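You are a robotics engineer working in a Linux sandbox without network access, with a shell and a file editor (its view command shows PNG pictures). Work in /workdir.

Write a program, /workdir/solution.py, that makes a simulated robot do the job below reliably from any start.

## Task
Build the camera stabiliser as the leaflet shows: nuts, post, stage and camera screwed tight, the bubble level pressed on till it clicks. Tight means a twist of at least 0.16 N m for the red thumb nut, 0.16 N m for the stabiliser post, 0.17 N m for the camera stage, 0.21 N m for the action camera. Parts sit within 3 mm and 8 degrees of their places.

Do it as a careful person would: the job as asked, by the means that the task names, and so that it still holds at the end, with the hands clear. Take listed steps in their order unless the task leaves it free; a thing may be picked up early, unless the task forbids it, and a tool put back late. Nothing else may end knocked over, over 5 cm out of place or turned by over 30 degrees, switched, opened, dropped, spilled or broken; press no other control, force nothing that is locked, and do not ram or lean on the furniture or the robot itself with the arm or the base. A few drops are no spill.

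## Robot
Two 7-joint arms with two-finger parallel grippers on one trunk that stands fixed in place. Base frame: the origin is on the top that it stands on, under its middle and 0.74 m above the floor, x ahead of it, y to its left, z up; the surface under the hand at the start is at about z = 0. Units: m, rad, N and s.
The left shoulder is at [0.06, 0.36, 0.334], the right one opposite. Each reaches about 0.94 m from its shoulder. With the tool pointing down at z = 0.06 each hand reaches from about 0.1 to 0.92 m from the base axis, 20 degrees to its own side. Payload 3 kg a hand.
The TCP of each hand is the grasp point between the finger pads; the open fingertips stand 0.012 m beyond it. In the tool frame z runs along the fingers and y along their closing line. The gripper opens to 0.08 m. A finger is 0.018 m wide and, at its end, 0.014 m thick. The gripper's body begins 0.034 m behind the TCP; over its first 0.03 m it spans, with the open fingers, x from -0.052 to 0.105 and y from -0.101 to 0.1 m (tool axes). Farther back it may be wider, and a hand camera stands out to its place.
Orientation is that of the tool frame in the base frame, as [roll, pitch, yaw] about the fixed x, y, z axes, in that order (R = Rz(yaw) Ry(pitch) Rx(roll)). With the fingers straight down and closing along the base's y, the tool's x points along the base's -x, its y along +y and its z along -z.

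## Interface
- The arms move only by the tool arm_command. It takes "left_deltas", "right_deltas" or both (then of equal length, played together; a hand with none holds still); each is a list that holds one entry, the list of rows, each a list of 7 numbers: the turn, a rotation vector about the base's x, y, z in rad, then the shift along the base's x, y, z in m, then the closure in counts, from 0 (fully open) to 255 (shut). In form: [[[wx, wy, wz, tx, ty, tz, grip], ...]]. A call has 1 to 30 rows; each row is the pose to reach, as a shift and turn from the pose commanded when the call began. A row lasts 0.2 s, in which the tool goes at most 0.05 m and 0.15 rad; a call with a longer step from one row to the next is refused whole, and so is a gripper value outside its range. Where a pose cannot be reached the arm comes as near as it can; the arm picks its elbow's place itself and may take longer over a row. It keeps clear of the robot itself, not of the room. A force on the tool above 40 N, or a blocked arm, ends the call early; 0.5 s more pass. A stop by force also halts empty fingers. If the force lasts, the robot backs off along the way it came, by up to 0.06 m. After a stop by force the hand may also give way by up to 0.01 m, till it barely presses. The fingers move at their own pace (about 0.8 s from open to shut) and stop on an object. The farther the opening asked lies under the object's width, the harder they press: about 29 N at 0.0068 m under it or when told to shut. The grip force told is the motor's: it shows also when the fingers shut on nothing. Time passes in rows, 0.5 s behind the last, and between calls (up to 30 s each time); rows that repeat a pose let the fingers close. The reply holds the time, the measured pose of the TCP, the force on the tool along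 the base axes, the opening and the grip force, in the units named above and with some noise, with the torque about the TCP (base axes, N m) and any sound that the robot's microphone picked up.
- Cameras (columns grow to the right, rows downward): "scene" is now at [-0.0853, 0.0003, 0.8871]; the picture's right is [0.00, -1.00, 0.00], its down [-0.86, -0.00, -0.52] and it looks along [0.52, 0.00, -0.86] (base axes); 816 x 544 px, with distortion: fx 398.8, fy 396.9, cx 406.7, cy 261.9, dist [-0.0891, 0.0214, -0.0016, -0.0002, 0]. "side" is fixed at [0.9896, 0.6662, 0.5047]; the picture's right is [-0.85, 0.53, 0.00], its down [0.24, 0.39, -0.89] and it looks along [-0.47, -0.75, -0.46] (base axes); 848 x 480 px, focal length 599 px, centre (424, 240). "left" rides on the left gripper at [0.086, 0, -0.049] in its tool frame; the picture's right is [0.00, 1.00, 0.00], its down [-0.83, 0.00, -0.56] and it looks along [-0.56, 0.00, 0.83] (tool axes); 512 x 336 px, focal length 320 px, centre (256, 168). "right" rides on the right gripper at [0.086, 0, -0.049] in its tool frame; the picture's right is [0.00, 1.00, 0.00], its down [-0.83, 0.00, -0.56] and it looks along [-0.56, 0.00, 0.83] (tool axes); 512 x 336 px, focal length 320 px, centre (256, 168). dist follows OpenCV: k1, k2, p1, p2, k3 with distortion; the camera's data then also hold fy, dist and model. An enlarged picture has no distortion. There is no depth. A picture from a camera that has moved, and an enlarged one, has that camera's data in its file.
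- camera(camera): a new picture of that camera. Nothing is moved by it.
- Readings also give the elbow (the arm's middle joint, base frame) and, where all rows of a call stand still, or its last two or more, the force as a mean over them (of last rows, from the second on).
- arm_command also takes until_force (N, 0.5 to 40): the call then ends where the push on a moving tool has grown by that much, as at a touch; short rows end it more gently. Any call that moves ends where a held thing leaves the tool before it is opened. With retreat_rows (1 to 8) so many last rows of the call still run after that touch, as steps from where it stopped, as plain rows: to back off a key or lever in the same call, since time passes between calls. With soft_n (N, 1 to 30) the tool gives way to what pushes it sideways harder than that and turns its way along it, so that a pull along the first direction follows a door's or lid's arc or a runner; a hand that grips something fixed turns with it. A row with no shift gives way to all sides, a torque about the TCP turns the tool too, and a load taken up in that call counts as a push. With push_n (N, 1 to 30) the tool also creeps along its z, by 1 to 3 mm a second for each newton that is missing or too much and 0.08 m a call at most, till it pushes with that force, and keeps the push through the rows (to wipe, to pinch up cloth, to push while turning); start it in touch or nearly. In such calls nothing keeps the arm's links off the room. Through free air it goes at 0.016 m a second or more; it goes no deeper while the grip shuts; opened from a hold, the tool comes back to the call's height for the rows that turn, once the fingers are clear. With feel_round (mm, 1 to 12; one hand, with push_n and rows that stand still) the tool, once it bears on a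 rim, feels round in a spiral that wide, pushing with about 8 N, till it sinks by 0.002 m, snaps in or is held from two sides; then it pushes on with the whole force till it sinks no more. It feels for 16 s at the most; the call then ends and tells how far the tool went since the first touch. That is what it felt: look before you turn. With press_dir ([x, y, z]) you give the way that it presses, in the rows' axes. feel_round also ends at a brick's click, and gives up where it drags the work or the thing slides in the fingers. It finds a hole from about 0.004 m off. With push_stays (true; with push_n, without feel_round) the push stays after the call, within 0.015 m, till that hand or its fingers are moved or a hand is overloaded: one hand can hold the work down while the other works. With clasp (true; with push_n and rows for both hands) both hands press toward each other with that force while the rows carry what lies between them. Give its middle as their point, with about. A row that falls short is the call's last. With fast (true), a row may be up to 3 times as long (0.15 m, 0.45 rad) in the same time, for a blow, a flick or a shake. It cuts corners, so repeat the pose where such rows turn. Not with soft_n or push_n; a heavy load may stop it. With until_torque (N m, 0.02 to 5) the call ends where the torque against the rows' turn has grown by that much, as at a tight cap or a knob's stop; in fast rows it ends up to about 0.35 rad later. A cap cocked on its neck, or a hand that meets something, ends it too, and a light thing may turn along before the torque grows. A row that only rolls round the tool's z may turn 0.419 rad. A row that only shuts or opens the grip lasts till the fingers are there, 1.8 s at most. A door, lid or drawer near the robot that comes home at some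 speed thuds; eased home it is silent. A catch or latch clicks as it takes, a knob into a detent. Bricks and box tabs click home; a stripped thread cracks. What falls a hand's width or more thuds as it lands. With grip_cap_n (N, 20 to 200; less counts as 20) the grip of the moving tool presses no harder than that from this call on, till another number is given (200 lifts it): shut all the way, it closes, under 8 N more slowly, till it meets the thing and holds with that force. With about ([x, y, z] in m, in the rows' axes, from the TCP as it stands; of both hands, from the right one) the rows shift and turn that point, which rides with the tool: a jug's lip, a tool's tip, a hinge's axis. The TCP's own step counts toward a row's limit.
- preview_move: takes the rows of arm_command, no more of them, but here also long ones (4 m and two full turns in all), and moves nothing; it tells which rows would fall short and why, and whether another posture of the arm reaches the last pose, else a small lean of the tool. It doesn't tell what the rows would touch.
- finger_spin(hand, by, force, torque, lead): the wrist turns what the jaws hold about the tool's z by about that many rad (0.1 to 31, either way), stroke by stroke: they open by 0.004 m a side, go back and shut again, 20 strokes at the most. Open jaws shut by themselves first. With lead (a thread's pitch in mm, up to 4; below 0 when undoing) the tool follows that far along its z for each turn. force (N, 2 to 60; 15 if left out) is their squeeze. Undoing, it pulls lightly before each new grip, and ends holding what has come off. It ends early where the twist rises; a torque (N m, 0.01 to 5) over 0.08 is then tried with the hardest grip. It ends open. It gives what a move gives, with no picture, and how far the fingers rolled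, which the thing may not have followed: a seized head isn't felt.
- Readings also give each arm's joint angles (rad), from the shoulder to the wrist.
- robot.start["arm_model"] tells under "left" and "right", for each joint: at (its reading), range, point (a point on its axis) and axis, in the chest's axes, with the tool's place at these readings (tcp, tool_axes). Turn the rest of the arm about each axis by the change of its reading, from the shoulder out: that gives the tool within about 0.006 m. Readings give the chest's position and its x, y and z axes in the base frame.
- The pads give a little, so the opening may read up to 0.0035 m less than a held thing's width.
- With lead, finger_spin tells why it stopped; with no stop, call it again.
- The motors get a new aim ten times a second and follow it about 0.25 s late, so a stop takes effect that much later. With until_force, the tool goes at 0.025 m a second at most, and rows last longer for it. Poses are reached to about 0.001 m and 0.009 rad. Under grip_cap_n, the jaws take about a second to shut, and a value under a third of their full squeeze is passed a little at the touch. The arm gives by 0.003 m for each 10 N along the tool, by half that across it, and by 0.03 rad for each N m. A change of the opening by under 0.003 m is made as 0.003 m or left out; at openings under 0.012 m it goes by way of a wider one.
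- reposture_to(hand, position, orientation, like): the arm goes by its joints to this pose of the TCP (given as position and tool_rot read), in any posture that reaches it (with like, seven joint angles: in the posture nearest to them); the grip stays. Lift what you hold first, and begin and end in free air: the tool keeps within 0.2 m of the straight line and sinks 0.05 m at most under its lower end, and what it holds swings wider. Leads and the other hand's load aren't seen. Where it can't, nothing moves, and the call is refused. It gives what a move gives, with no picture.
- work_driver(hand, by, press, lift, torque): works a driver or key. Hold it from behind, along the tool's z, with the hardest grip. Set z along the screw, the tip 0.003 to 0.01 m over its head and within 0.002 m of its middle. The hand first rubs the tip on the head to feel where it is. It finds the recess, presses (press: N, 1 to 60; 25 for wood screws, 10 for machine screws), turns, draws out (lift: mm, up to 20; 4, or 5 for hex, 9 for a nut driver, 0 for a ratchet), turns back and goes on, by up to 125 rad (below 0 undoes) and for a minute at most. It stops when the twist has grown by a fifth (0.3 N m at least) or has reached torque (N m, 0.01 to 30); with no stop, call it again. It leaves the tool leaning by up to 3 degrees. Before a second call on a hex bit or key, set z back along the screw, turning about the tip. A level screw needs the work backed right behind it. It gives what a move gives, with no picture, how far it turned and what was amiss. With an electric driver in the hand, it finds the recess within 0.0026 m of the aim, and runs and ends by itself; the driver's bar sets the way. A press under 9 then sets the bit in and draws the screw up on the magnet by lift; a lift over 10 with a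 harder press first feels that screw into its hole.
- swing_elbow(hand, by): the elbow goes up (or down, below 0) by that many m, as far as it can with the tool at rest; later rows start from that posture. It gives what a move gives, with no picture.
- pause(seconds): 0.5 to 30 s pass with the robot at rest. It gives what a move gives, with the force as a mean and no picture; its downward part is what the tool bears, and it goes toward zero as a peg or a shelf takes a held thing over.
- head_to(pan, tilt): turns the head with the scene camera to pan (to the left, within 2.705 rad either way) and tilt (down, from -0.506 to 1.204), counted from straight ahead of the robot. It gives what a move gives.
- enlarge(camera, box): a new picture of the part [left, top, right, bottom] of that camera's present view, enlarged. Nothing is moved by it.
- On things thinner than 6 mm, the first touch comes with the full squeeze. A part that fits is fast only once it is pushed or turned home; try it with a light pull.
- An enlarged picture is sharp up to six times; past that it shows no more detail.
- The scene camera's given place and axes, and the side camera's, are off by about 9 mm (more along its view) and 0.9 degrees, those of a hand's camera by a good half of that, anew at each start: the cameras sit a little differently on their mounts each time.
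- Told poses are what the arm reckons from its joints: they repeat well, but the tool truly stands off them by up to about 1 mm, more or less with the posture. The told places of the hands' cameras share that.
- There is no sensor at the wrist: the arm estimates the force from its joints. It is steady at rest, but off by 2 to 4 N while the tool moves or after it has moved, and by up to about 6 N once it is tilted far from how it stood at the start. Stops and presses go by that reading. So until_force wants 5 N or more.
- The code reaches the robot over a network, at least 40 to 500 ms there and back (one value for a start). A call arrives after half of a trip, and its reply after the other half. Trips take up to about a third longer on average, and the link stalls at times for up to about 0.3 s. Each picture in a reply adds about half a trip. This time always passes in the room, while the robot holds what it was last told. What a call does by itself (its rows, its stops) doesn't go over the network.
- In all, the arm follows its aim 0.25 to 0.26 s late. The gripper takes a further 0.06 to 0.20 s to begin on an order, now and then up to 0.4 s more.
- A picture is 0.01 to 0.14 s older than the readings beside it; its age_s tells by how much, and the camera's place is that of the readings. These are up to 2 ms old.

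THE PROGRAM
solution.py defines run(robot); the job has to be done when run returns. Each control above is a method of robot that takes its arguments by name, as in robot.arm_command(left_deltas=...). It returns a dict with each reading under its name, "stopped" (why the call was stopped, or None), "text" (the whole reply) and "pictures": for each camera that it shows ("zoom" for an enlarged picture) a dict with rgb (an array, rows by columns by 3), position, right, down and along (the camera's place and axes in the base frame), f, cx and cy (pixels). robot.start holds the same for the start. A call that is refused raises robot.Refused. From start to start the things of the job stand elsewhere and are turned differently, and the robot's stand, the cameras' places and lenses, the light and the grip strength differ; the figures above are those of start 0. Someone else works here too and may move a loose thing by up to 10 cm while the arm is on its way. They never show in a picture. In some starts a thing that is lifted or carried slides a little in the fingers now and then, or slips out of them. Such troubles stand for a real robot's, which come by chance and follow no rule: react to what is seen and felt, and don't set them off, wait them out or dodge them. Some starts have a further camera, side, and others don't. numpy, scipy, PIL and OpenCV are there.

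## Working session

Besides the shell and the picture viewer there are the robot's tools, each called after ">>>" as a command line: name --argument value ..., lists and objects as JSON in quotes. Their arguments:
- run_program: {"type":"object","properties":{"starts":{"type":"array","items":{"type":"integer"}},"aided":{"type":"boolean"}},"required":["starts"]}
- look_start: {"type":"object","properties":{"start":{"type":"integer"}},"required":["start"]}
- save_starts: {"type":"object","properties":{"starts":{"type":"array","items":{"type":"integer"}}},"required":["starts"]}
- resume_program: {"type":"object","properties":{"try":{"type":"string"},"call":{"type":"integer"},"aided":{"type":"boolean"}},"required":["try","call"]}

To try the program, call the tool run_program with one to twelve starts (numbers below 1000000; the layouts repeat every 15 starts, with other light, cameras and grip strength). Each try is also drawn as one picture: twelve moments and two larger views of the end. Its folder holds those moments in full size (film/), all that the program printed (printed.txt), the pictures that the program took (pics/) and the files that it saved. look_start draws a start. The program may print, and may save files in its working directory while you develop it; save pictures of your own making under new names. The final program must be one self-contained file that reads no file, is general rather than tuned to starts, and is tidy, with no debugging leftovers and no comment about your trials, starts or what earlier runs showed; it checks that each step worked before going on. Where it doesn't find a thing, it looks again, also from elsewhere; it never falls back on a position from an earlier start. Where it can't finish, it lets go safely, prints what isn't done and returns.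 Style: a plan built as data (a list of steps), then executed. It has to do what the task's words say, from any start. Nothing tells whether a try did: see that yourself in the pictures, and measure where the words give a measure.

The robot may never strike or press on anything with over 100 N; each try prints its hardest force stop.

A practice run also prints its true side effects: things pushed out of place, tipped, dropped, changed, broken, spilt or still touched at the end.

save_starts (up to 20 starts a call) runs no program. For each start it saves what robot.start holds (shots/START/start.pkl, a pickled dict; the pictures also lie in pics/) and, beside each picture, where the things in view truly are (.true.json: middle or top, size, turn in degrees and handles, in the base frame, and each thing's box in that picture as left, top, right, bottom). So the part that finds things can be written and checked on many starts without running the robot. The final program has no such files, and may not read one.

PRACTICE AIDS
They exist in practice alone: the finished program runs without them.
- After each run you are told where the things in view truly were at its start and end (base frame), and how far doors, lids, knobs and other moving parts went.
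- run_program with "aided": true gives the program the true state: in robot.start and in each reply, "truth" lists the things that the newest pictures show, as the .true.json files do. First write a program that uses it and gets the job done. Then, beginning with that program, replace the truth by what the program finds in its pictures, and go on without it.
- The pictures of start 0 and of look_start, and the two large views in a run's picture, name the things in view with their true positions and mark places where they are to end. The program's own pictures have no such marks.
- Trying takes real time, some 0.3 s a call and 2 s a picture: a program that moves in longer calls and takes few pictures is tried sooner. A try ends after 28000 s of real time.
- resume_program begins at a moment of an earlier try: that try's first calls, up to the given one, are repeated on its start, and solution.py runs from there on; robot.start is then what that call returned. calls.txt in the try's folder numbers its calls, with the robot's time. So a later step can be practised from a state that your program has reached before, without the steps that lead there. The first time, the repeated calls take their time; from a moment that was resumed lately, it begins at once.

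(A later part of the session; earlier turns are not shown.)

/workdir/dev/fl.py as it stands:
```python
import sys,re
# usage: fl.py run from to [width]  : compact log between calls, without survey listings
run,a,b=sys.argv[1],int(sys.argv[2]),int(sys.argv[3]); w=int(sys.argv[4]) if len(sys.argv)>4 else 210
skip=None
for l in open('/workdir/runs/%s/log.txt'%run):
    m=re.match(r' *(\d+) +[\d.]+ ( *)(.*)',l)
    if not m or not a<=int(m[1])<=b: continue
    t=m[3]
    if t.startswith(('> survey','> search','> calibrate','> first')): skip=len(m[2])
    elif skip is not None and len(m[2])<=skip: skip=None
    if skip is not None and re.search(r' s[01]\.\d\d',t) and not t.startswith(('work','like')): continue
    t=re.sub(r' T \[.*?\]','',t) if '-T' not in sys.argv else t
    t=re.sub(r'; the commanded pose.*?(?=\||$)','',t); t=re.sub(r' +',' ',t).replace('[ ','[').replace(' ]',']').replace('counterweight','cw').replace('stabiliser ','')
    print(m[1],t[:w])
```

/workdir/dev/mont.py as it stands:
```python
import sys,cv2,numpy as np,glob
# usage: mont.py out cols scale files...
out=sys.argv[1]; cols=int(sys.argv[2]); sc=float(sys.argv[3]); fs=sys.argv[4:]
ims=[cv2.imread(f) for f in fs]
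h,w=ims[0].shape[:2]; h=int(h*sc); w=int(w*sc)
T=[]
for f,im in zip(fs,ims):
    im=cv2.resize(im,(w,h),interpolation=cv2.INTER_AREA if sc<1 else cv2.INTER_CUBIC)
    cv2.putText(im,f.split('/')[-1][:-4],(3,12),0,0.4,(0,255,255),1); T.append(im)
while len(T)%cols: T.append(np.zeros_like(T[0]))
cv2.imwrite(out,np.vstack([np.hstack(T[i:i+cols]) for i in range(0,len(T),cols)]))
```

```bash
cd /workdir; python dev/fl.py 020_start21 436 503 190 | grep -v "^[0-9]* work\|> " ; python dev/mont.py tmp/m.png 3 1 runs/020_start21/v0458*  runs/020_start21/v0503* runs/020_start21/v0526* runs/020_start17/v0548* runs/020_start18/v0533* runs/020_start20/v0557*; python dev/fl.py 020_start21 458 458
```

```text
436 . l n1 g126 p [493.6 -99.2 157.3] yaw -5.9 tilt 0.3 F [-1.4, 0.0, 1.7] gap 40.2 gf 0 el 0.57 q 
437 . l n3 g126 p [494.6 -98.9 211.9] yaw -5.8 tilt 0.7 F [-0.7, -0.5, 0.9] gap 40.2 gf 0 el 0.59 q 
438 . l n2 g0 p [489.3 -99.8 233.6] yaw 0.2 tilt 0.3 F [-0.1, 0.5, 0.9] gap 79.9 gf 0 el 0.60 q 
439 height -0.1 bearing ring [494.3 -98.6 139.9] yaw 85.0 tilt 1.3 s0.67 | err [-0.7 0.4 0.9] true yaw -72.0 tilt 0 foot foot [494.3 -98.6 12.] yaw 85.0 tilt 1.3 s0.00 | err [-0.7 0.4 -0.1] true
439 === STEP 13 put on the handle wall 2283
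440 . l n6 g0 p [491.3 86.1 190.8] yaw 0.1 tilt 0.3 F [-1.1, 0.2, 2.0] gap 79.9 gf 0 el 0.64 q 
442 . l n13 g0 p [548.2 121.2 157.2] yaw -89.8 tilt 0.1 F [-0.5, -0.6, 1.4] gap 79.9 gf 0 el 0.61 q [-0.3 0.3 0.7 2.2 -0.4 0.7 -0.9] 
443 gimbal handle [574. 65.1 28.3] yaw -1.5 tilt 90.1 s0.52 | err [0.2 1.5 0.4] true yaw -3.0 tilt 90
444 . l n24 g132 p [515.1 92.8 86.5] yaw 86.9 tilt 4.2 F [-0.3, 1.5, 1.5] gap 38.3 gf 0 el 0.54 q [-0.5 0.7 1. 2.3 -1.1 0.7 -3.5] 
445 likeness grip 0.45 gimbal handle [574.1 64.4 28.5] yaw -1.5 tilt 90.1 s0.52 | err [0.3 0.8 0.6] true yaw -3.0 tilt 90
446 . l n1 g132 p [515.6 92. 76.7] yaw 87.1 tilt 4.2 F [-0.7, 1.3, 2.1] gap 38.3 gf 0 el 0.54 q 
447 . l n5 g132 _force=8 p [519. 92.4 31.5] yaw 87.1 tilt 4.2 F [-0.3, 0.9, 1.3] gap 38.3 gf 0 el 0.51 q 
448 . l n1 g255 p [518.8 92.4 31.5] yaw 87.0 tilt 4.2 F [-0.6, 0.9, 1.4] gap 24.0 gf 26 el 0.51 q 
448 grasp [519.1 93.2 31.2] yaw -93.1 tilt 175.7 gap 38 margin 4 cost 1.02 load [25.1 -56. 7.] yaw -22.2 tilt 90.1
449 likeness measure_load 0.35 gimbal handle [573.2 63.9 29.1] yaw -27.0 tilt 88.9 s0.52 | err [0.4 -0.7 1.6] true yaw -3.0 tilt 90
450 . l n3 g255 p [518.5 92.2 51.8] yaw 87.1 tilt 4.2 F [0.1, 0.2, -0.9] gap 24.0 gf 26 el 0.52 q 
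451 . l n2 g255 p [518.5 92. 87.3] yaw 87.0 tilt 4.2 F [1.3, 0.1, -1.4] gap 24.0 gf 26 el 0.54 q 
451 illusion [1.7 0. -0.9] [0. 1.2 0.] known [25.1 -55. 7.8] yaw 85.6 tilt 90.1
452 . l n30 g255 p [468.8 -19.4 168.9] yaw -30.2 tilt 59.6 F [3.8, 1.3, -0.6] gap 24.0 gf 26 el 0.51 q [-0.7 0.9 1.3 2.3 0.5 0.4 -0.9] 
453 . l n16 g255 p [444.1 -74.4 209.9] yaw 99.9 tilt 89.8 F [6.1, 4.3, -0.3] gap 24.0 gf 26 el 0.49 q [-0.6 1. 1.2 2.2 1.2 0.8 0.6] 
454 likeness measure_load 0.42 gimbal handle [493.6 -100.5 236.4] yaw -113.6 tilt 0.8 s0.52 | err [0.8 3.2 1.5] true yaw -112.0 tilt 0
455 . l n1 g255 p [442.4 -71.2 208.2] yaw -120.8 tilt 91.7 F [5.6, 2.9, 0.5] gap 24.0 gf 26 el 0.48 q 
456 likeness measure_load 0.46 gimbal handle [491.9 -96.5 234.8] yaw -113.7 tilt 1.4 s0.52 | err [0.8 2.6 0.9] true yaw -112.0 tilt 2
457 . l n1 g255 p [446.6 -70.8 208.5] yaw -111.0 tilt 91.0 F [5.1, 3.3, -0.4] gap 24.0 gf 26 el 0.48 q 
458 likeness measure_load 0.46 gimbal handle [495.9 -96.5 235.2] yaw -113.5 tilt 0.6 s0.52 | err [1. 2.6 1.2] true yaw -112.0 tilt 1
458 FAILED the work is not where it was
458 FAILED the work is not where it was
459 . l n5 g255 p [446.2 -70.6 248.1] yaw -110.9 tilt 91.0 F [5.0, 2.2, -0.7] gap 24.0 gf 26 el 0.51 q 
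460 . l n13 g255 p [536.8 181.1 68.9] yaw 66.5 tilt 5.0 F [0.0, 0.1, -0.6] gap 24.0 gf 26 el 0.60 q [0.2 0.4 0.2 2.4 -0.1 0.3 1.6] 
461 . l n4 g255 _force=8 p [536.7 180.9 33.8] yaw 66.5 tilt 5.0 F [-1.5, 0.6, 0.9] gap 24.0 gf 26 el 0.58 q 
462 . l n1 g140 p [536.8 180.7 33.7] yaw 66.5 tilt 4.6 F [-1.2, 0.8, 0.9] gap 35.9 gf 0 el 0.58 q 
463 . l n3 g140 p [532.9 183.7 88.8] yaw 66.5 tilt 4.6 F [1.0, 0.7, -1.4] gap 35.9 gf 0 el 0.61 q 
464 . l n8 g140 p [533. 184.2 379.9] yaw 66.5 tilt 4.6 F [0.3, 0.3, 0.3] gap 35.9 gf 0 el 0.66 q 
465 . l repo n1 g0 p [359.6 620.4 360.] yaw 34.2 tilt 0.1 F [1.0, 0.6, 1.1] gap 35.9 gf 0 el 0.65 q 
467 === STEP 13 put on the handle wall 2380
468 . l n13 g0 p [504. 163.2 193.] yaw 0.2 tilt 0.1 F [-0.3, 0.8, 0.6] gap 79.9 gf 0 el 0.65 q [0.2 0. 0.2 2.4 -0. 0.7 0.4] 
470 . l n13 g0 p [563.8 200.6 157.9] yaw -90.0 tilt 0.0 F [-1.3, 0.1, 1.1] gap 79.9 gf 0 el 0.63 q [0. 0.2 0.3 2.3 -0.1 0.6 -1.2] 
471 gimbal handle [579.4 136.2 28.4] yaw -2.7 tilt 91.6 s0.50 | err [0.6 0.9 1.1] true yaw -24.0 tilt 90
472 . l n21 g132 p [535.8 184.2 83.8] yaw 66.4 tilt 4.3 F [-1.0, -0.6, 1.5] gap 38.1 gf 0 el 0.61 q [0.5 0.3 -0.1 2.4 0.1 0.3 1.4] 
473 likeness grip 0.41 gimbal handle [578.8 135.2 28.6] yaw -2.7 tilt 91.6 s0.50 | err [0.1 -0.1 1.2] true yaw -24.0 tilt 90
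474 . l n1 g132 p [535.1 182.6 73.7] yaw 66.3 tilt 4.3 F [1.2, 1.2, 1.7] gap 38.1 gf 0 el 0.60 q 
475 . l n5 g132 _force=8 p [538.5 181.4 28.7] yaw 66.3 tilt 4.3 F [0.7, 0.9, 1.1] gap 38.1 gf 0 el 0.57 q 
476 . l n1 g255 p [538.5 181.4 28.6] yaw 66.3 tilt 4.3 F [0.8, 0.9, 1.1] gap 24.0 gf 26 el 0.57 q 
476 grasp [538. 181.6 28.] yaw -113.7 tilt 175.8 gap 38 margin 18 cost 0.20 load [26.1 -56. 4.2] yaw 175.9 tilt 88.4
477 likeness measure_load 0.31 gimbal handle [578. 134.3 29.6] yaw -24.7 tilt 90.0 s0.50 | err [-0.5 -0.8 2.5] true yaw -24.0 tilt 90
478 . l n3 g255 p [537.9 180.8 49.] yaw 66.3 tilt 4.3 F [0.2, 0.3, -0.5] gap 24.0 gf 26 el 0.59 q 
479 . l n2 g255 p [538.5 181.8 83.6] yaw 66.3 tilt 4.2 F [0.5, 0.4, -0.6] gap 24.0 gf 26 el 0.60 q 
479 illusion [2.1 0. -1.2] [0. 1.7 0.] known [26.3 -54.6 5.] yaw 131.4 tilt 88.4
480 . l n14 g255 p [511.7 101.1 119.2] yaw 73.3 tilt 27.5 F [2.1, 1.6, -0.5] gap 0.0 gf 20 el 0.62 q [0.1 0.3 0.5 2.4 1.1 0.2 0.8] stopped in row 4: the held thing left the tool; 
481 . l n1 g216 p [511.8 100.8 119.1] yaw 73.3 tilt 27.4 F [1.5, 1.7, -0.3] gap 11.9 gf 0 el 0.62 q 
482 . l n3 g216 p [502.7 125.1 167.9] yaw 73.3 tilt 27.4 F [0.6, 0.9, -0.3] gap 11.9 gf 0 el 0.64 q 
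483 . l n6 g216 p [502.7 125.9 380.5] yaw 73.3 tilt 27.4 F [2.3, 2.0, -0.4] gap 11.9 gf 0 el 0.66 q 
484 . l repo n1 g0 p [359.4 620.2 360.] yaw 34.2 tilt 0.2 F [0.2, 0.2, 0.2] gap 11.9 gf 0 el 0.65 q 
486 === STEP 13 put on the handle wall 2419
487 . l n13 g0 p [479. 125.8 189.9] yaw 0.2 tilt 0.1 F [0.7, 1.6, 0.8] gap 79.9 gf 0 el 0.65 q [0.2 0. 0.3 2.5 -0. 0.7 0.5] 
489 . l n13 g0 p [536.9 161.8 156.5] yaw -89.9 tilt 0.2 F [-1.0, -1.5, 0.8] gap 79.9 gf 0 el 0.63 q [0. 0.2 0.4 2.3 -0.1 0.6 -1.1] 
490 gimbal handle [563.8 107.2 28.6] yaw 5.0 tilt 90.3 s0.51 | err [0.5 1.7 0.6] true yaw 1.0 tilt 90
491 . l n24 g132 p [503.1 120.3 83.4] yaw 92.1 tilt 10.8 F [0.1, 1.0, 1.7] gap 38.1 gf 0 el 0.59 q [-0.2 0.4 0.6 2.3 -0.8 0.6 -3.5] 
492 likeness grip 0.46 gimbal handle [563.5 105.8 28.7] yaw 4.6 tilt 90.3 s0.51 | err [0.3 0.5 0.8] true yaw 1.0 tilt 90
493 . l n1 g132 p [503.1 121.5 72.9] yaw 91.6 tilt 10.9 F [0.4, 1.3, 2.5] gap 38.1 gf 0 el 0.59 q 
494 . l n5 g132 _force=8 p [506.7 128.8 28.8] yaw 91.6 tilt 10.9 F [-1.0, -0.1, 0.3] gap 38.1 gf 0 el 0.56 q 
495 . l n1 g255 p [507.7 128.8 29.1] yaw 91.6 tilt 10.9 F [-1.1, -0.1, 0.2] gap 24.0 gf 26 el 0.56 q 
495 grasp [507.1 130.2 29.2] yaw -88.0 tilt 169.0 gap 38 margin 10 cost 0.73 load [24.2 -56. 0.5] yaw -1.0 tilt 99.6
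496 likeness measure_load 0.28 gimbal handle [563.4 104.4 29.3] yaw 3.0 tilt 90.1 s0.51 | err [0.3 -0.7 2.2] true yaw 1.0 tilt 90
497 . l n3 g255 p [507.1 129.4 49.1] yaw 91.6 tilt 10.9 F [0.8, -0.7, -1.2] gap 24.0 gf 26 el 0.57 q 
498 . l n2 g255 p [507.5 129.3 84.] yaw 91.7 tilt 10.8 F [-0.6, 0.0, -0.4] gap 24.0 gf 26 el 0.59 q 
498 illusion [2.3 0. -1.8] [0. 0.2 0.] known [24.6 -54.6 1.3] yaw 10.9 tilt 99.7
499 . l n30 g255 p [464.8 -9.5 164.2] yaw -30.4 tilt 47.7 F [3.5, 3.2, 0.0] gap 24.0 gf 26 el 0.59 q [-0.5 0.5 1.2 2.4 1.2 0.2 -1.3] 
500 . l n18 g255 p [440.5 -88.6 209.2] yaw 89.7 tilt 80.3 F [5.4, 5.2, 0.8] gap 24.0 gf 26 el 0.52 q [-0.5 0.9 1.3 2.3 1.7 0.5 0.3] 
501 likeness measure_load 0.34 gimbal handle [496.1 -94.9 234.2] yaw -95.3 tilt 1.8 s0.51 | err [1.2 3.2 1.3] true yaw -95.0 tilt 1
502 . l n1 g255 p [440.5 -89.5 208.5] yaw 91.1 tilt 83.2 F [5.5, 4.3, 0.3] gap 24.0 gf 26 el 0.51 q 
503 likeness measure_load 0.33 gimbal handle [496. -94.6 233.8] yaw -95.8 tilt 0.7 s0.51 | err [1.1 3.8 0.9] true yaw -95.0 tilt 3
503 FAILED the work is not where it was
503 FAILED the work is not where it was
458 likeness measure_load 0.46 gimbal handle [495.9 -96.5 235.2] yaw -113.5 tilt 0.6 s0.52 | err [1. 2.6 1.2] true yaw -112.0 tilt 1
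458 work 0.00 [495.1 -97.9 12.] yaw 84.5 tilt 3.8
458 work 0.00 [495.1 -97.9 12.] yaw 84.5 tilt 3.8
458 work 0.00 [495.1 -98.1 12.] yaw 80.7 tilt 3.8
458 work 0.00 [492.3 -96.2 12.] yaw 87.5 tilt 3.8
458 work 0.00 [494.7 -97.1 12.] yaw 76.7 tilt 3.8
458 work 0.00 [493.4 -92.6 12.] yaw 92.3 tilt 3.8
458 work 0.00 [494.5 -96.8 12.] yaw 70.7 tilt 3.8
458 work 0.04 [495.2 -98.3 12.] yaw 98.9 tilt 3.8
458 FAILED the work is not where it was
458 FAILED the work is not where it was
458 > free_hands
```

View /workdir/tmp/m.png

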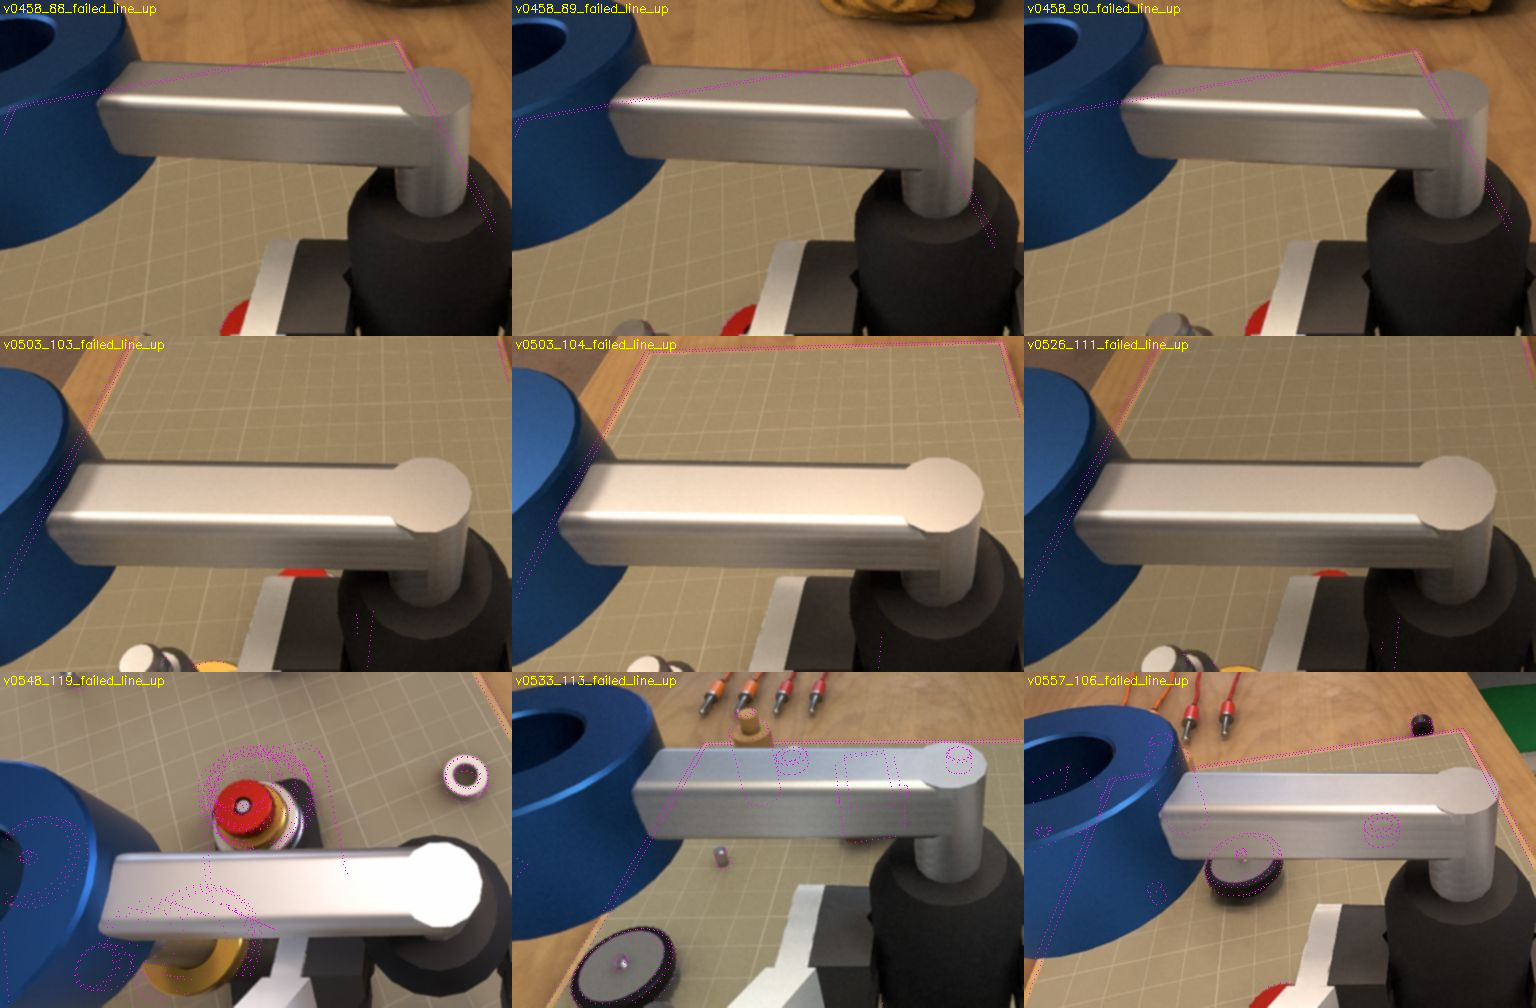

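```bash
cd /workdir; python dev/fl.py 020_start20 575 610 230 | grep -v "^[0-9]* work\|> \|likeness" | tail -32; echo; for s in 15 19 25; do grep "height" runs/020_start$s/log.txt | tail -3 | cut -c1-150; done
```

```text
580 tip [493. -3.8 189.] home [546.1 -21.9 122.4] yaw -89.1 tilt 89.0 load [25.3 -56.1 4.3] yaw 118.2 tilt 89.0 foot [493. -3.8 12.] yaw 89.4 tilt 0.0
581 . r n5 g255 p [546.2 -22.7 166.7] yaw 70.7 tilt 91.0 F [1.1, 1.3, -1.6] gap 23.8 gf 37 el 0.57 q 
582 . r n4 g255 p [546. -22.3 166.2] yaw 70.9 tilt 91.0 F [0.8, -0.5, -1.6] gap 23.8 gf 37 el 0.57 q 
583 . r n4 g255 p [545.9 -21.5 166.7] yaw 70.7 tilt 91.0 F [1.4, 0.3, -2.1] gap 23.8 gf 37 el 0.57 q 
584 . r n9 g255 _force=8 p [546.3 -21.2 122.5] yaw 70.0 tilt 91.0 F [0.9, 1.4, -1.3] gap 23.8 gf 37 el 0.54 q [0.1 0.6 0.2 2.2 2.1 1.3 0.2] 
585 . r n1 g140 p [546.3 -21.2 122.6] yaw 69.6 tilt 91.0 F [0.9, 1.4, -0.9] gap 35.7 gf 0 el 0.54 q 
586 . r n3 g140 p [531.7 -74.2 122.] yaw 68.5 tilt 91.0 F [1.0, 1.1, -2.4] gap 35.7 gf 0 el 0.56 q 
587 . r n17 g0 p [460.7 54.6 331.3] yaw -59.8 tilt 0.0 F [0.9, -0.7, -0.5] gap 79.8 gf 0 el 0.64 q [0.3 0.1 0.5 2. -0.1 1.1 1.9] 
588 height -0.3 gimbal handle [493.1 -3.9 147.7] yaw 73.9 tilt 0.0 s0.44 | err [2. -1.8 0.7] true yaw 75.0 tilt 3 foot foot [493.1 -3.8 12.] yaw 89.6 tilt 0.0 s0.00 | err [0.1 -0.8 -0.1] true yaw 90.0 tilt 0
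588 === STEP 14 point the handle ahead wall 2596
589 . r n3 g0 p [460.6 54.7 380.1] yaw -59.8 tilt 0.1 F [0.2, -0.3, -2.2] gap 79.8 gf 0 el 0.64 q 
590 . r repo n1 g0 p [359.8 -619.6 360.1] yaw -34.4 tilt 0.2 F [1.0, -0.5, -0.4] gap 79.8 gf 0 el 0.65 q 
591 . l n16 g108 p [492.2 -4.3 218.9] yaw -1.1 tilt 0.2 F [-0.8, 1.0, -1.9] gap 46.2 gf 0 el 0.63 q [0.3 0.2 0.4 2.1 -0.1 0.8 0.8] 
593 . l n1 g108 p [493.2 -2.9 209.] yaw -0.5 tilt 0.1 F [-0.3, 0.0, -0.5] gap 46.2 gf 0 el 0.62 q 
594 . l n5 g108 _force=8 p [493.1 -3. 164.2] yaw -0.5 tilt 0.1 F [0.6, -0.2, -2.0] gap 46.2 gf 0 el 0.61 q 
595 . l n1 g255 p [493.1 -2.9 164.4] yaw -0.5 tilt 0.1 F [0.5, -0.3, -2.0] gap 30.0 gf 37 el 0.61 q 
595 grasp [493.1 -3.8 164.] yaw 178.9 tilt 180.0 gap 46 margin 10 cost 0.49 load [-0.2 0. 16.3] yaw 105.0 tilt 179.9
596 . l n2 g255 torque=0.3 p [493. -2.8 164.4] yaw 15.0 tilt 0.1 F [-0.4, -1.5, -3.4] gap 30.0 gf 37 el 0.61 q 
597 . l n1 g121 p [493.1 -2.8 164.4] yaw 15.0 tilt 0.1 F [0.1, -1.1, -3.4] gap 42.2 gf 0 el 0.61 q 
598 . l n3 g121 p [493.3 -3.1 219.4] yaw 15.0 tilt 0.1 F [-0.3, -0.9, -2.8] gap 42.2 gf 0 el 0.63 q 
599 . l n7 g0 p [436.2 28.6 332.2] yaw -30.3 tilt 0.3 F [-0.2, -0.5, -1.8] gap 80.0 gf 0 el 0.66 q 
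600 height 2.7 gimbal handle [492.8 -2.6 150.7] yaw 81.7 tilt 0.0 s0.32 | err [4.6 -0.8 4.7] true yaw 86.0 tilt 4 foot foot [492.7 -2.7 12.] yaw 89.5 tilt 0.0 s0.00 | err [-0.3 0.3 -0.1] true yaw 90.0 tilt 0
601 . l n6 g108 p [493. -3.3 219.3] yaw 6.5 tilt 0.2 F [-1.0, -0.9, -2.4] gap 46.0 gf 0 el 0.63 q 
603 . l n1 g108 p [493.1 -2.9 209.3] yaw 10.1 tilt 0.1 F [-0.3, -0.9, -1.6] gap 46.0 gf 0 el 0.63 q 
604 . l n5 g108 _force=8 p [493.1 -2.6 164.2] yaw 10.0 tilt 0.1 F [-1.1, -1.3, -0.9] gap 46.0 gf 0 el 0.61 q 
605 . l n1 g255 p [493.1 -2.7 164.3] yaw 10.0 tilt 0.1 F [-0.8, -1.5, -0.9] gap 30.0 gf 37 el 0.61 q 
605 grasp [492.7 -2.7 164.] yaw -173.3 tilt 180.0 gap 46 margin 10 cost 0.49 load [-0.3 0. 16.2] yaw 104.8 tilt 179.9
606 . l n1 g255 torque=0.3 p [493. -2.8 164.3] yaw 17.7 tilt 0.1 F [-1.1, -1.3, -0.1] gap 30.0 gf 37 el 0.61 q 
607 . l n1 g121 p [493. -2.7 164.2] yaw 17.6 tilt 0.1 F [-1.4, -1.3, -0.2] gap 42.2 gf 0 el 0.61 q 
608 . l n3 g121 p [493.3 -2.8 219.4] yaw 17.7 tilt 0.1 F [0.5, -0.8, -2.9] gap 42.2 gf 0 el 0.63 q 
609 . l n7 g0 p [435.2 29.5 331.7] yaw -30.5 tilt 0.1 F [-0.1, -0.4, -2.2] gap 80.0 gf 0 el 0.66 q 
610 FAILED the gimbal handle is not on its pin

  454  859.9   height 1.5 stabiliser post [493.6   0.3  25.4] yaw 90.1 tilt 9.1 s0.46 | err [-0.4  1.3 -0.1] true yaw 83.0 tilt 0 foot stabiliser foot
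  463  876.8   height 8.1 stabiliser post [493.9   0.6  31.3] yaw 90.0 tilt 22.1 s0.41 | err [-0.1  1.6  0.7] true yaw 83.0 tilt 0 foot stabiliser foo
    height = self.sight(arm, step, self.pending)
  293  506.0   height 0.5 red thumb nut [492.9  67.1  53.5] yaw 88.7 tilt 0.4 s0.55 | err [-0.1  0.1  0.5] true yaw -151.0 tilt 0 foot stabiliser foot
  366  651.9   height 0.2 red thumb nut [489.8 -76.9  53.2] yaw 89.0 tilt 3.3 s0.52 | err [-0.2  0.1  0.2] true yaw -81.0 tilt 0 foot stabiliser foot 
  449  818.5   height 7.7 stabiliser post [490.7  -6.   31.5] yaw 86.8 tilt 10.0 s0.42 | err [-1.3 -0.   5.8] true yaw -77.0 tilt 0 foot stabiliser fo
  198  336.5   height 1.5 small counterweight [495.5 -72.3  45.5] yaw 89.5 tilt 0.0 s0.75 | err [-0.5 -0.3  1. ] true yaw 100.0 tilt 0 foot stabiliser
  267  483.9   height 0.8 red thumb nut [496.8  72.7  53.8] yaw 90.3 tilt 0.0 s0.58 | err [ 0.8 -0.3  0.8] true yaw -4.0 tilt 0 foot stabiliser foot [
  341  652.4   height 0.8 red thumb nut [495.1 -71.6  53.8] yaw 89.5 tilt 0.1 s0.56 | err [ 1.1 -0.6  0.8] true yaw 180.0 tilt 0 foot stabiliser foot 
```

```bash
cd /workdir; python dev/fl.py 020_start22 243 252 200 | grep -v "^[0-9]* work\|> "; echo; python dev/fl.py 020_start23 41 98 170 | grep -v "^[0-9]* work" | grep -v " n[0-9] g.*F \[.*\] gap.*q $"; python dev/mont.py tmp/m.png 3 1 runs/020_start22/v024[5-9]*  runs/020_start22/v0252* runs/020_start23/v004[5-9]*exam* runs/020_start23/v0057*  runs/020_start16/v0096* runs/020_start16/v0127*
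```

```text
243 . r n21 g0 p [487. 169.8 152.6] yaw 0.5 tilt 0.1 F [-0.2, 0.7, 1.2] gap 79.6 gf 0 el 0.54 q [1.2 0.6 -0.4 1.7 0.3 0.9 0.7] 
244 height 0.4 red thumb nut [493.1 170.7 53.4] yaw 90.0 tilt 0.0 s0.54 | err [-0.9 0.7 0.4] true yaw -132.0 tilt 0 foot foot [493.2 98.5 12.] yaw 90.0 tilt 0.0 s0.00 | err [-0.8 0.5 -0.1] true yaw 90.0 t
244 === STEP 9 screw on a thumb nut wall 1213
245 . r n11 g0 p [436.8 -265. 124.] yaw 0.6 tilt 0.2 F [-0.6, 0.5, 1.3] gap 79.6 gf 0 el 0.65 q [0.9 -0. -0.7 2.8 -0. 0.4 0.3] 
247 . r n13 g0 p [461.6 -262.9 90.8] yaw 89.9 tilt 0.2 F [0.5, 0.2, 2.1] gap 79.6 gf 0 el 0.63 q [0.8 0.2 -0.5 2.7 0.3 0.3 -1.5] 
248 red thumb nut [461. -255.4 13.9] yaw 148.5 tilt 89.2 s0.63 | err [-0.7 0.6 0.9] true yaw -178.0 tilt 90
249 . r n25 g121 p [463.7 -320.6 45.9] yaw -88.4 tilt 60.2 F [2.4, -0.6, 1.4] gap 41.5 gf 0 el 0.56 q [0.3 0.6 -0.5 2.4 1.3 1.4 0.2] 
250 likeness grip 0.64 red thumb nut [461.4 -255.3 13.9] yaw 148.5 tilt 89.2 s0.63 | err [-0.4 0.7 1.] true yaw -178.0 tilt 90
251 . r n1 g121 p [464. -311.5 40.9] yaw -88.2 tilt 60.1 F [2.3, -1.8, 1.4] gap 41.5 gf 0 el 0.56 q 
252 . r n5 g121 _force=8 p [463.7 -278.5 21.9] yaw -88.2 tilt 59.9 F [1.8, -0.9, 1.6] gap 41.5 gf 0 el 0.55 q stopped in row 5: F was asked
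252 FAILED the fingers met something on their way to the red thumb nut
252 FAILED the fingers met something on their way to the red thumb nut
252 FAILED the fingers met something on their way to the red thumb nut

45 mount [0.1 -1.3 -4.4] [-0.2 0.3 0.3] [109. 97.8 82.9]
45 mat [503.5 -99.2 0.] yaw 90.2 tilt 0.0 s0.37
45 leaflet [302. 0.9 0.1] yaw 87.0 tilt 0.0 s0.42
45 wooden peg [415.8 176.5 12.] yaw 0.7 tilt 0.0 s0.56
45 foot [495.7 -99.9 12.] yaw 90.0 tilt 0.0 s0.00 | err [0.7 0.1 -0.1] true yaw 90.0 tilt 0
45 action camera [378.3 34.8 35.] yaw -43.9 tilt 89.4 s0.67 | err [-3.7 1.3 0.1] true yaw -44.0 tilt 88
45 gimbal handle [547.8 107.2 28.] yaw 171.1 tilt 91.0 s0.60 | err [-2.6 1.8 1.4] true yaw 146.0 tilt 90
45 post [211.1 -123. -0.] yaw 0.3 tilt 0.0 s0.19 | err [-198.9 -223. -12.5] true yaw 91.0 tilt 0
45 bearing ring [616.8 -77.9 12.] yaw -0.8 tilt 0.0 s0.80 | err [-0.2 1.1 -0.] true yaw 113.0 tilt 0
45 red thumb nut [366. -227.4 12.] yaw -1.9 tilt 0.0 s0.75 | err [-2. -0.4 -0.] true yaw -48.0 tilt 0
45 red thumb nut [497.6 -495.4 -0.] yaw 0.5 tilt 0.0 s0.71 | err [-0.4 -1.4 -0.] true yaw -161.0 tilt 0
45 small cw [553. -434.3 12.] yaw -0.5 tilt 0.0 s0.67 | err [-0. -1.3 -0.5] true yaw 110.0 tilt 0
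45 small cw [599.8 -148.4 12.] yaw 0.4 tilt 0.0 s0.67 | err [-0.2 0.6 -0.5] true yaw 160.0 tilt 0
45 top collar [662.4 147.7 12.] yaw 0.2 tilt 0.0 s0.59 | err [-0.6 2.7 -0.5] true yaw 164.0 tilt 0
45 camera stage [475.8 83.4 12.] yaw 1.3 tilt 0.0 s0.56 | err [-2.2 1.4 -0.] true yaw -179.0 tilt 0
45 large cw [563.9 -290.3 12.] yaw 0.5 tilt 0.0 s0.53 | err [-0.1 -0.3 -0.] true yaw -155.0 tilt 0
45 large cw [470. -421. 12.] yaw -0.5 tilt 0.0 s0.49 | err [-1. -1. -0.] true yaw 93.0 tilt 0
45 large cw [367.3 -409.8 12.] yaw -1.7 tilt 0.0 s0.46 | err [-1.7 -0.8 -0.] true yaw 173.0 tilt 0
45 bubble level [679.6 39.1 10.7] yaw -158.3 tilt 85.4 s0.66 | err [0.2 1.7 0.3] true yaw 113.0 tilt 89
45 large cw [324.3 -301.2 7.6] yaw 0.1 tilt 21.2 s0.41 | err [-2.5 -0.3 1.3] true yaw 178.0 tilt 16
45 === STEP 2 put on a large cw wall 174
45 > fetch 
45 > examine right large cw
46 . r n23 g0 p [534.6 -291.5 137.3] yaw -0.1 tilt 0.2 F [1.0, 4.0, 2.7] gap 80.0 gf 0 el 0.63 q [-0.2 0.2 0.3 2.5 -0.1 0.5 0.2] 
48 . r n13 g0 p [565.3 -283.1 103.2] yaw -90.3 tilt 0.4 F [0.7, 0.6, 1.5] gap 80.0 gf 0 el 0.61 q [0. 0.3 0.1 2.4 -0.1 0.5 1.8] 
49 large cw [564.8 -289.7 12.] yaw 2.8 tilt 0.0 s0.55 | err [0.8 0.3 0.] true yaw -155.0 tilt 0
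49 > grip right large cw 
51 likeness grip 0.62 large cw [564.7 -289.6 12.1] yaw 2.8 tilt 0.0 s0.55 | err [0.7 0.4 0.1] true yaw -155.0 tilt 0
54 grasp [564.8 -289.7 25.5] yaw 92.8 tilt 180.0 gap 60 margin 18 cost 0.26 load [0.8 0. 12.9] yaw 89.8 tilt 179.6
54 > lift right large cw
55 likeness measure_load 0.49 large cw [565.6 -289. 13.3] yaw 2.8 tilt 0.2 s0.55 | err [0.6 1. 1.3] true yaw -155.0 tilt 0
57 . r n2 g255 p [564.8 -290.2 80.4] yaw -87.4 tilt 0.4 F [1.1, 3.1, 1.9] gap 16.4 gf 0 el 0.60 q stopped in row 2: the held thing left the tool; 
57 FAILED the large cw does not come up
57 FAILED the large cw does not come up
57 > free_hands
60 > survey
64 === STEP 2 put on a large cw wall 216
64 > fetch 
64 > examine right large cw
65 . r n11 g0 p [535.1 -289.8 137.1] yaw 0.5 tilt 0.3 F [0.8, 1.6, 1.3] gap 79.7 gf 0 el 0.63 q [0.1 0.1 0.1 2.5 -0. 0.5 0.1] 
67 . r n13 g0 p [566.3 -296.6 103.8] yaw 90.3 tilt 0.4 F [0.4, 2.3, 2.1] gap 79.7 gf 0 el 0.61 q [-0.1 0.3 0.2 2.4 -0.2 0.5 -1.3] 
68 large cw [565.3 -289.5 12.] yaw -1.1 tilt 0.0 s0.52 | err [0.3 -0.5 0.] true yaw -159.0 tilt 0
68 > grip right large cw 
70 likeness grip 0.54 large cw [565.1 -289.4 12.1] yaw -1.1 tilt 0.0 s0.52 | err [0.1 -0.4 0.1] true yaw -159.0 tilt 0
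73 grasp [565.3 -289.5 25.5] yaw -91.1 tilt 180.0 gap 60 margin 18 cost 0.26 load [0.1 0. 13.6] yaw -89.7 tilt 179.6
73 > lift right large cw
74 likeness measure_load 0.26 large cw [565.5 -290.5 13.5] yaw -1.1 tilt 0.2 s0.52 | err [0.5 -1.5 1.5] true yaw -159.0 tilt 0
76 illusion [0.6 0. -0.9] [0. 0. 0.] known [0.1 0.4 13.6] yaw -89.7 tilt 179.5
77 . r n13 g255 p [495.6 -28.1 124.5] yaw 0.8 tilt 0.5 F [-0.2, -0.7, -0.3] gap 44.3 gf 23 el 0.61 q [0.5 0.3 0.1 2.2 -0. 0.6 0.7] 
77 > thread_on right 
77 > line_up right 
78 likeness measure_load 0.66 large cw [494.8 -27.8 111.9] yaw -89.5 tilt 0.1 s0.52 | err [-0.2 0.2 0.9] true yaw 113.0 tilt 0
78 tip [495.2 -28. 65.8] home [495.4 -28.4 37.5] yaw -179.2 tilt 179.4 load [0.1 0.4 13.5] yaw -89.7 tilt 179.4 foot [495.3 -99.9 12.] yaw 90.0 tilt 0.0
80 . r n9 g255 _force=8 p [495.8 -28.4 37.8] yaw 0.9 tilt 0.5 F [0.1, 1.5, 2.6] gap 44.3 gf 23 el 0.56 q [0.6 0.5 0.1 2.2 -0.1 0.4 0.7] stopped in row 9: F was asked
82 > sight right large cw
84 height 0.4 large cw [495.7 -28. 24.4] yaw 90.1 tilt 0.0 s0.51 | err [0.7 -0. 0.4] true yaw 112.0 tilt 0 foot foot [496. -99.9 12.] yaw 90.1 tilt 0.0 s0.00 | err [1. 0.1 -
84 === STEP 3 put on a large cw wall 267
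84 > fetch 
84 > examine right large cw
85 . r n9 g0 p [325.2 -301.5 134.5] yaw 0.3 tilt 15.2 F [0.6, -0.3, 0.3] gap 80.0 gf 0 el 0.66 q [0.2 -0.3 -0.1 3. 0.1 0.7 0.1] 
87 . r n30 g0 p [341.8 -268.9 94.4] yaw -119.7 tilt 19.8 F [0.0, 1.2, 3.6] gap 80.0 gf 0 el 0.65 q [0.6 -0. -0.2 2.9 -0.4 0.6 -3.5] 
89 large cw [326.7 -301.1 7.] yaw -2.0 tilt 15.9 s0.50 | err [0.3 -0.1 0.8] true yaw 178.0 tilt 16
89 > restage right large cw
91 > examine left large cw
92 . l n24 g0 p [297. -301.6 132.5] yaw 0.1 tilt 0.2 F [0.9, -0.7, 0.0] gap 80.0 gf 0 el 0.50 q [0.7 0.8 0.6 1.5 -0.5 1. 1.5] 
94 . l n30 g0 p [320.5 -305.6 102.3] yaw 121.5 tilt 0.1 F [1.6, 0.6, 0.1] gap 80.0 gf 0 el 0.42 q [0.5 1.2 1.1 1.4 -1.1 1.2 -2.5] 
96 large cw [324.5 -300.4 5.8] yaw -2.6 tilt 16.4 s0.52 | err [-1.9 0.5 -0.4] true yaw 178.0 tilt 16
96 > grip left large cw 
97 . l n30 g63 p [309.8 -302.7 151.5] yaw -59.6 tilt 12.8 F [1.4, 0.0, 0.4] gap 60.1 gf 0 el 0.50 q [0.7 0.8 0.7 1.5 -0.9 1. 0.7] 
98 . l n12 g63 p [305.8 -302. 77.1] yaw 3.5 tilt 16.4 F [0.8, 1.8, 1.6] gap 60.1 gf 0 el 0.48 q [0.8 0.9 0.5 1.5 -0.9 0.9 1.9] the left forearm leant on something, up to 22 
98 FAILED the arm was held up on its way
98 FAILED the arm was held up on its way
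98 > free_hands
```

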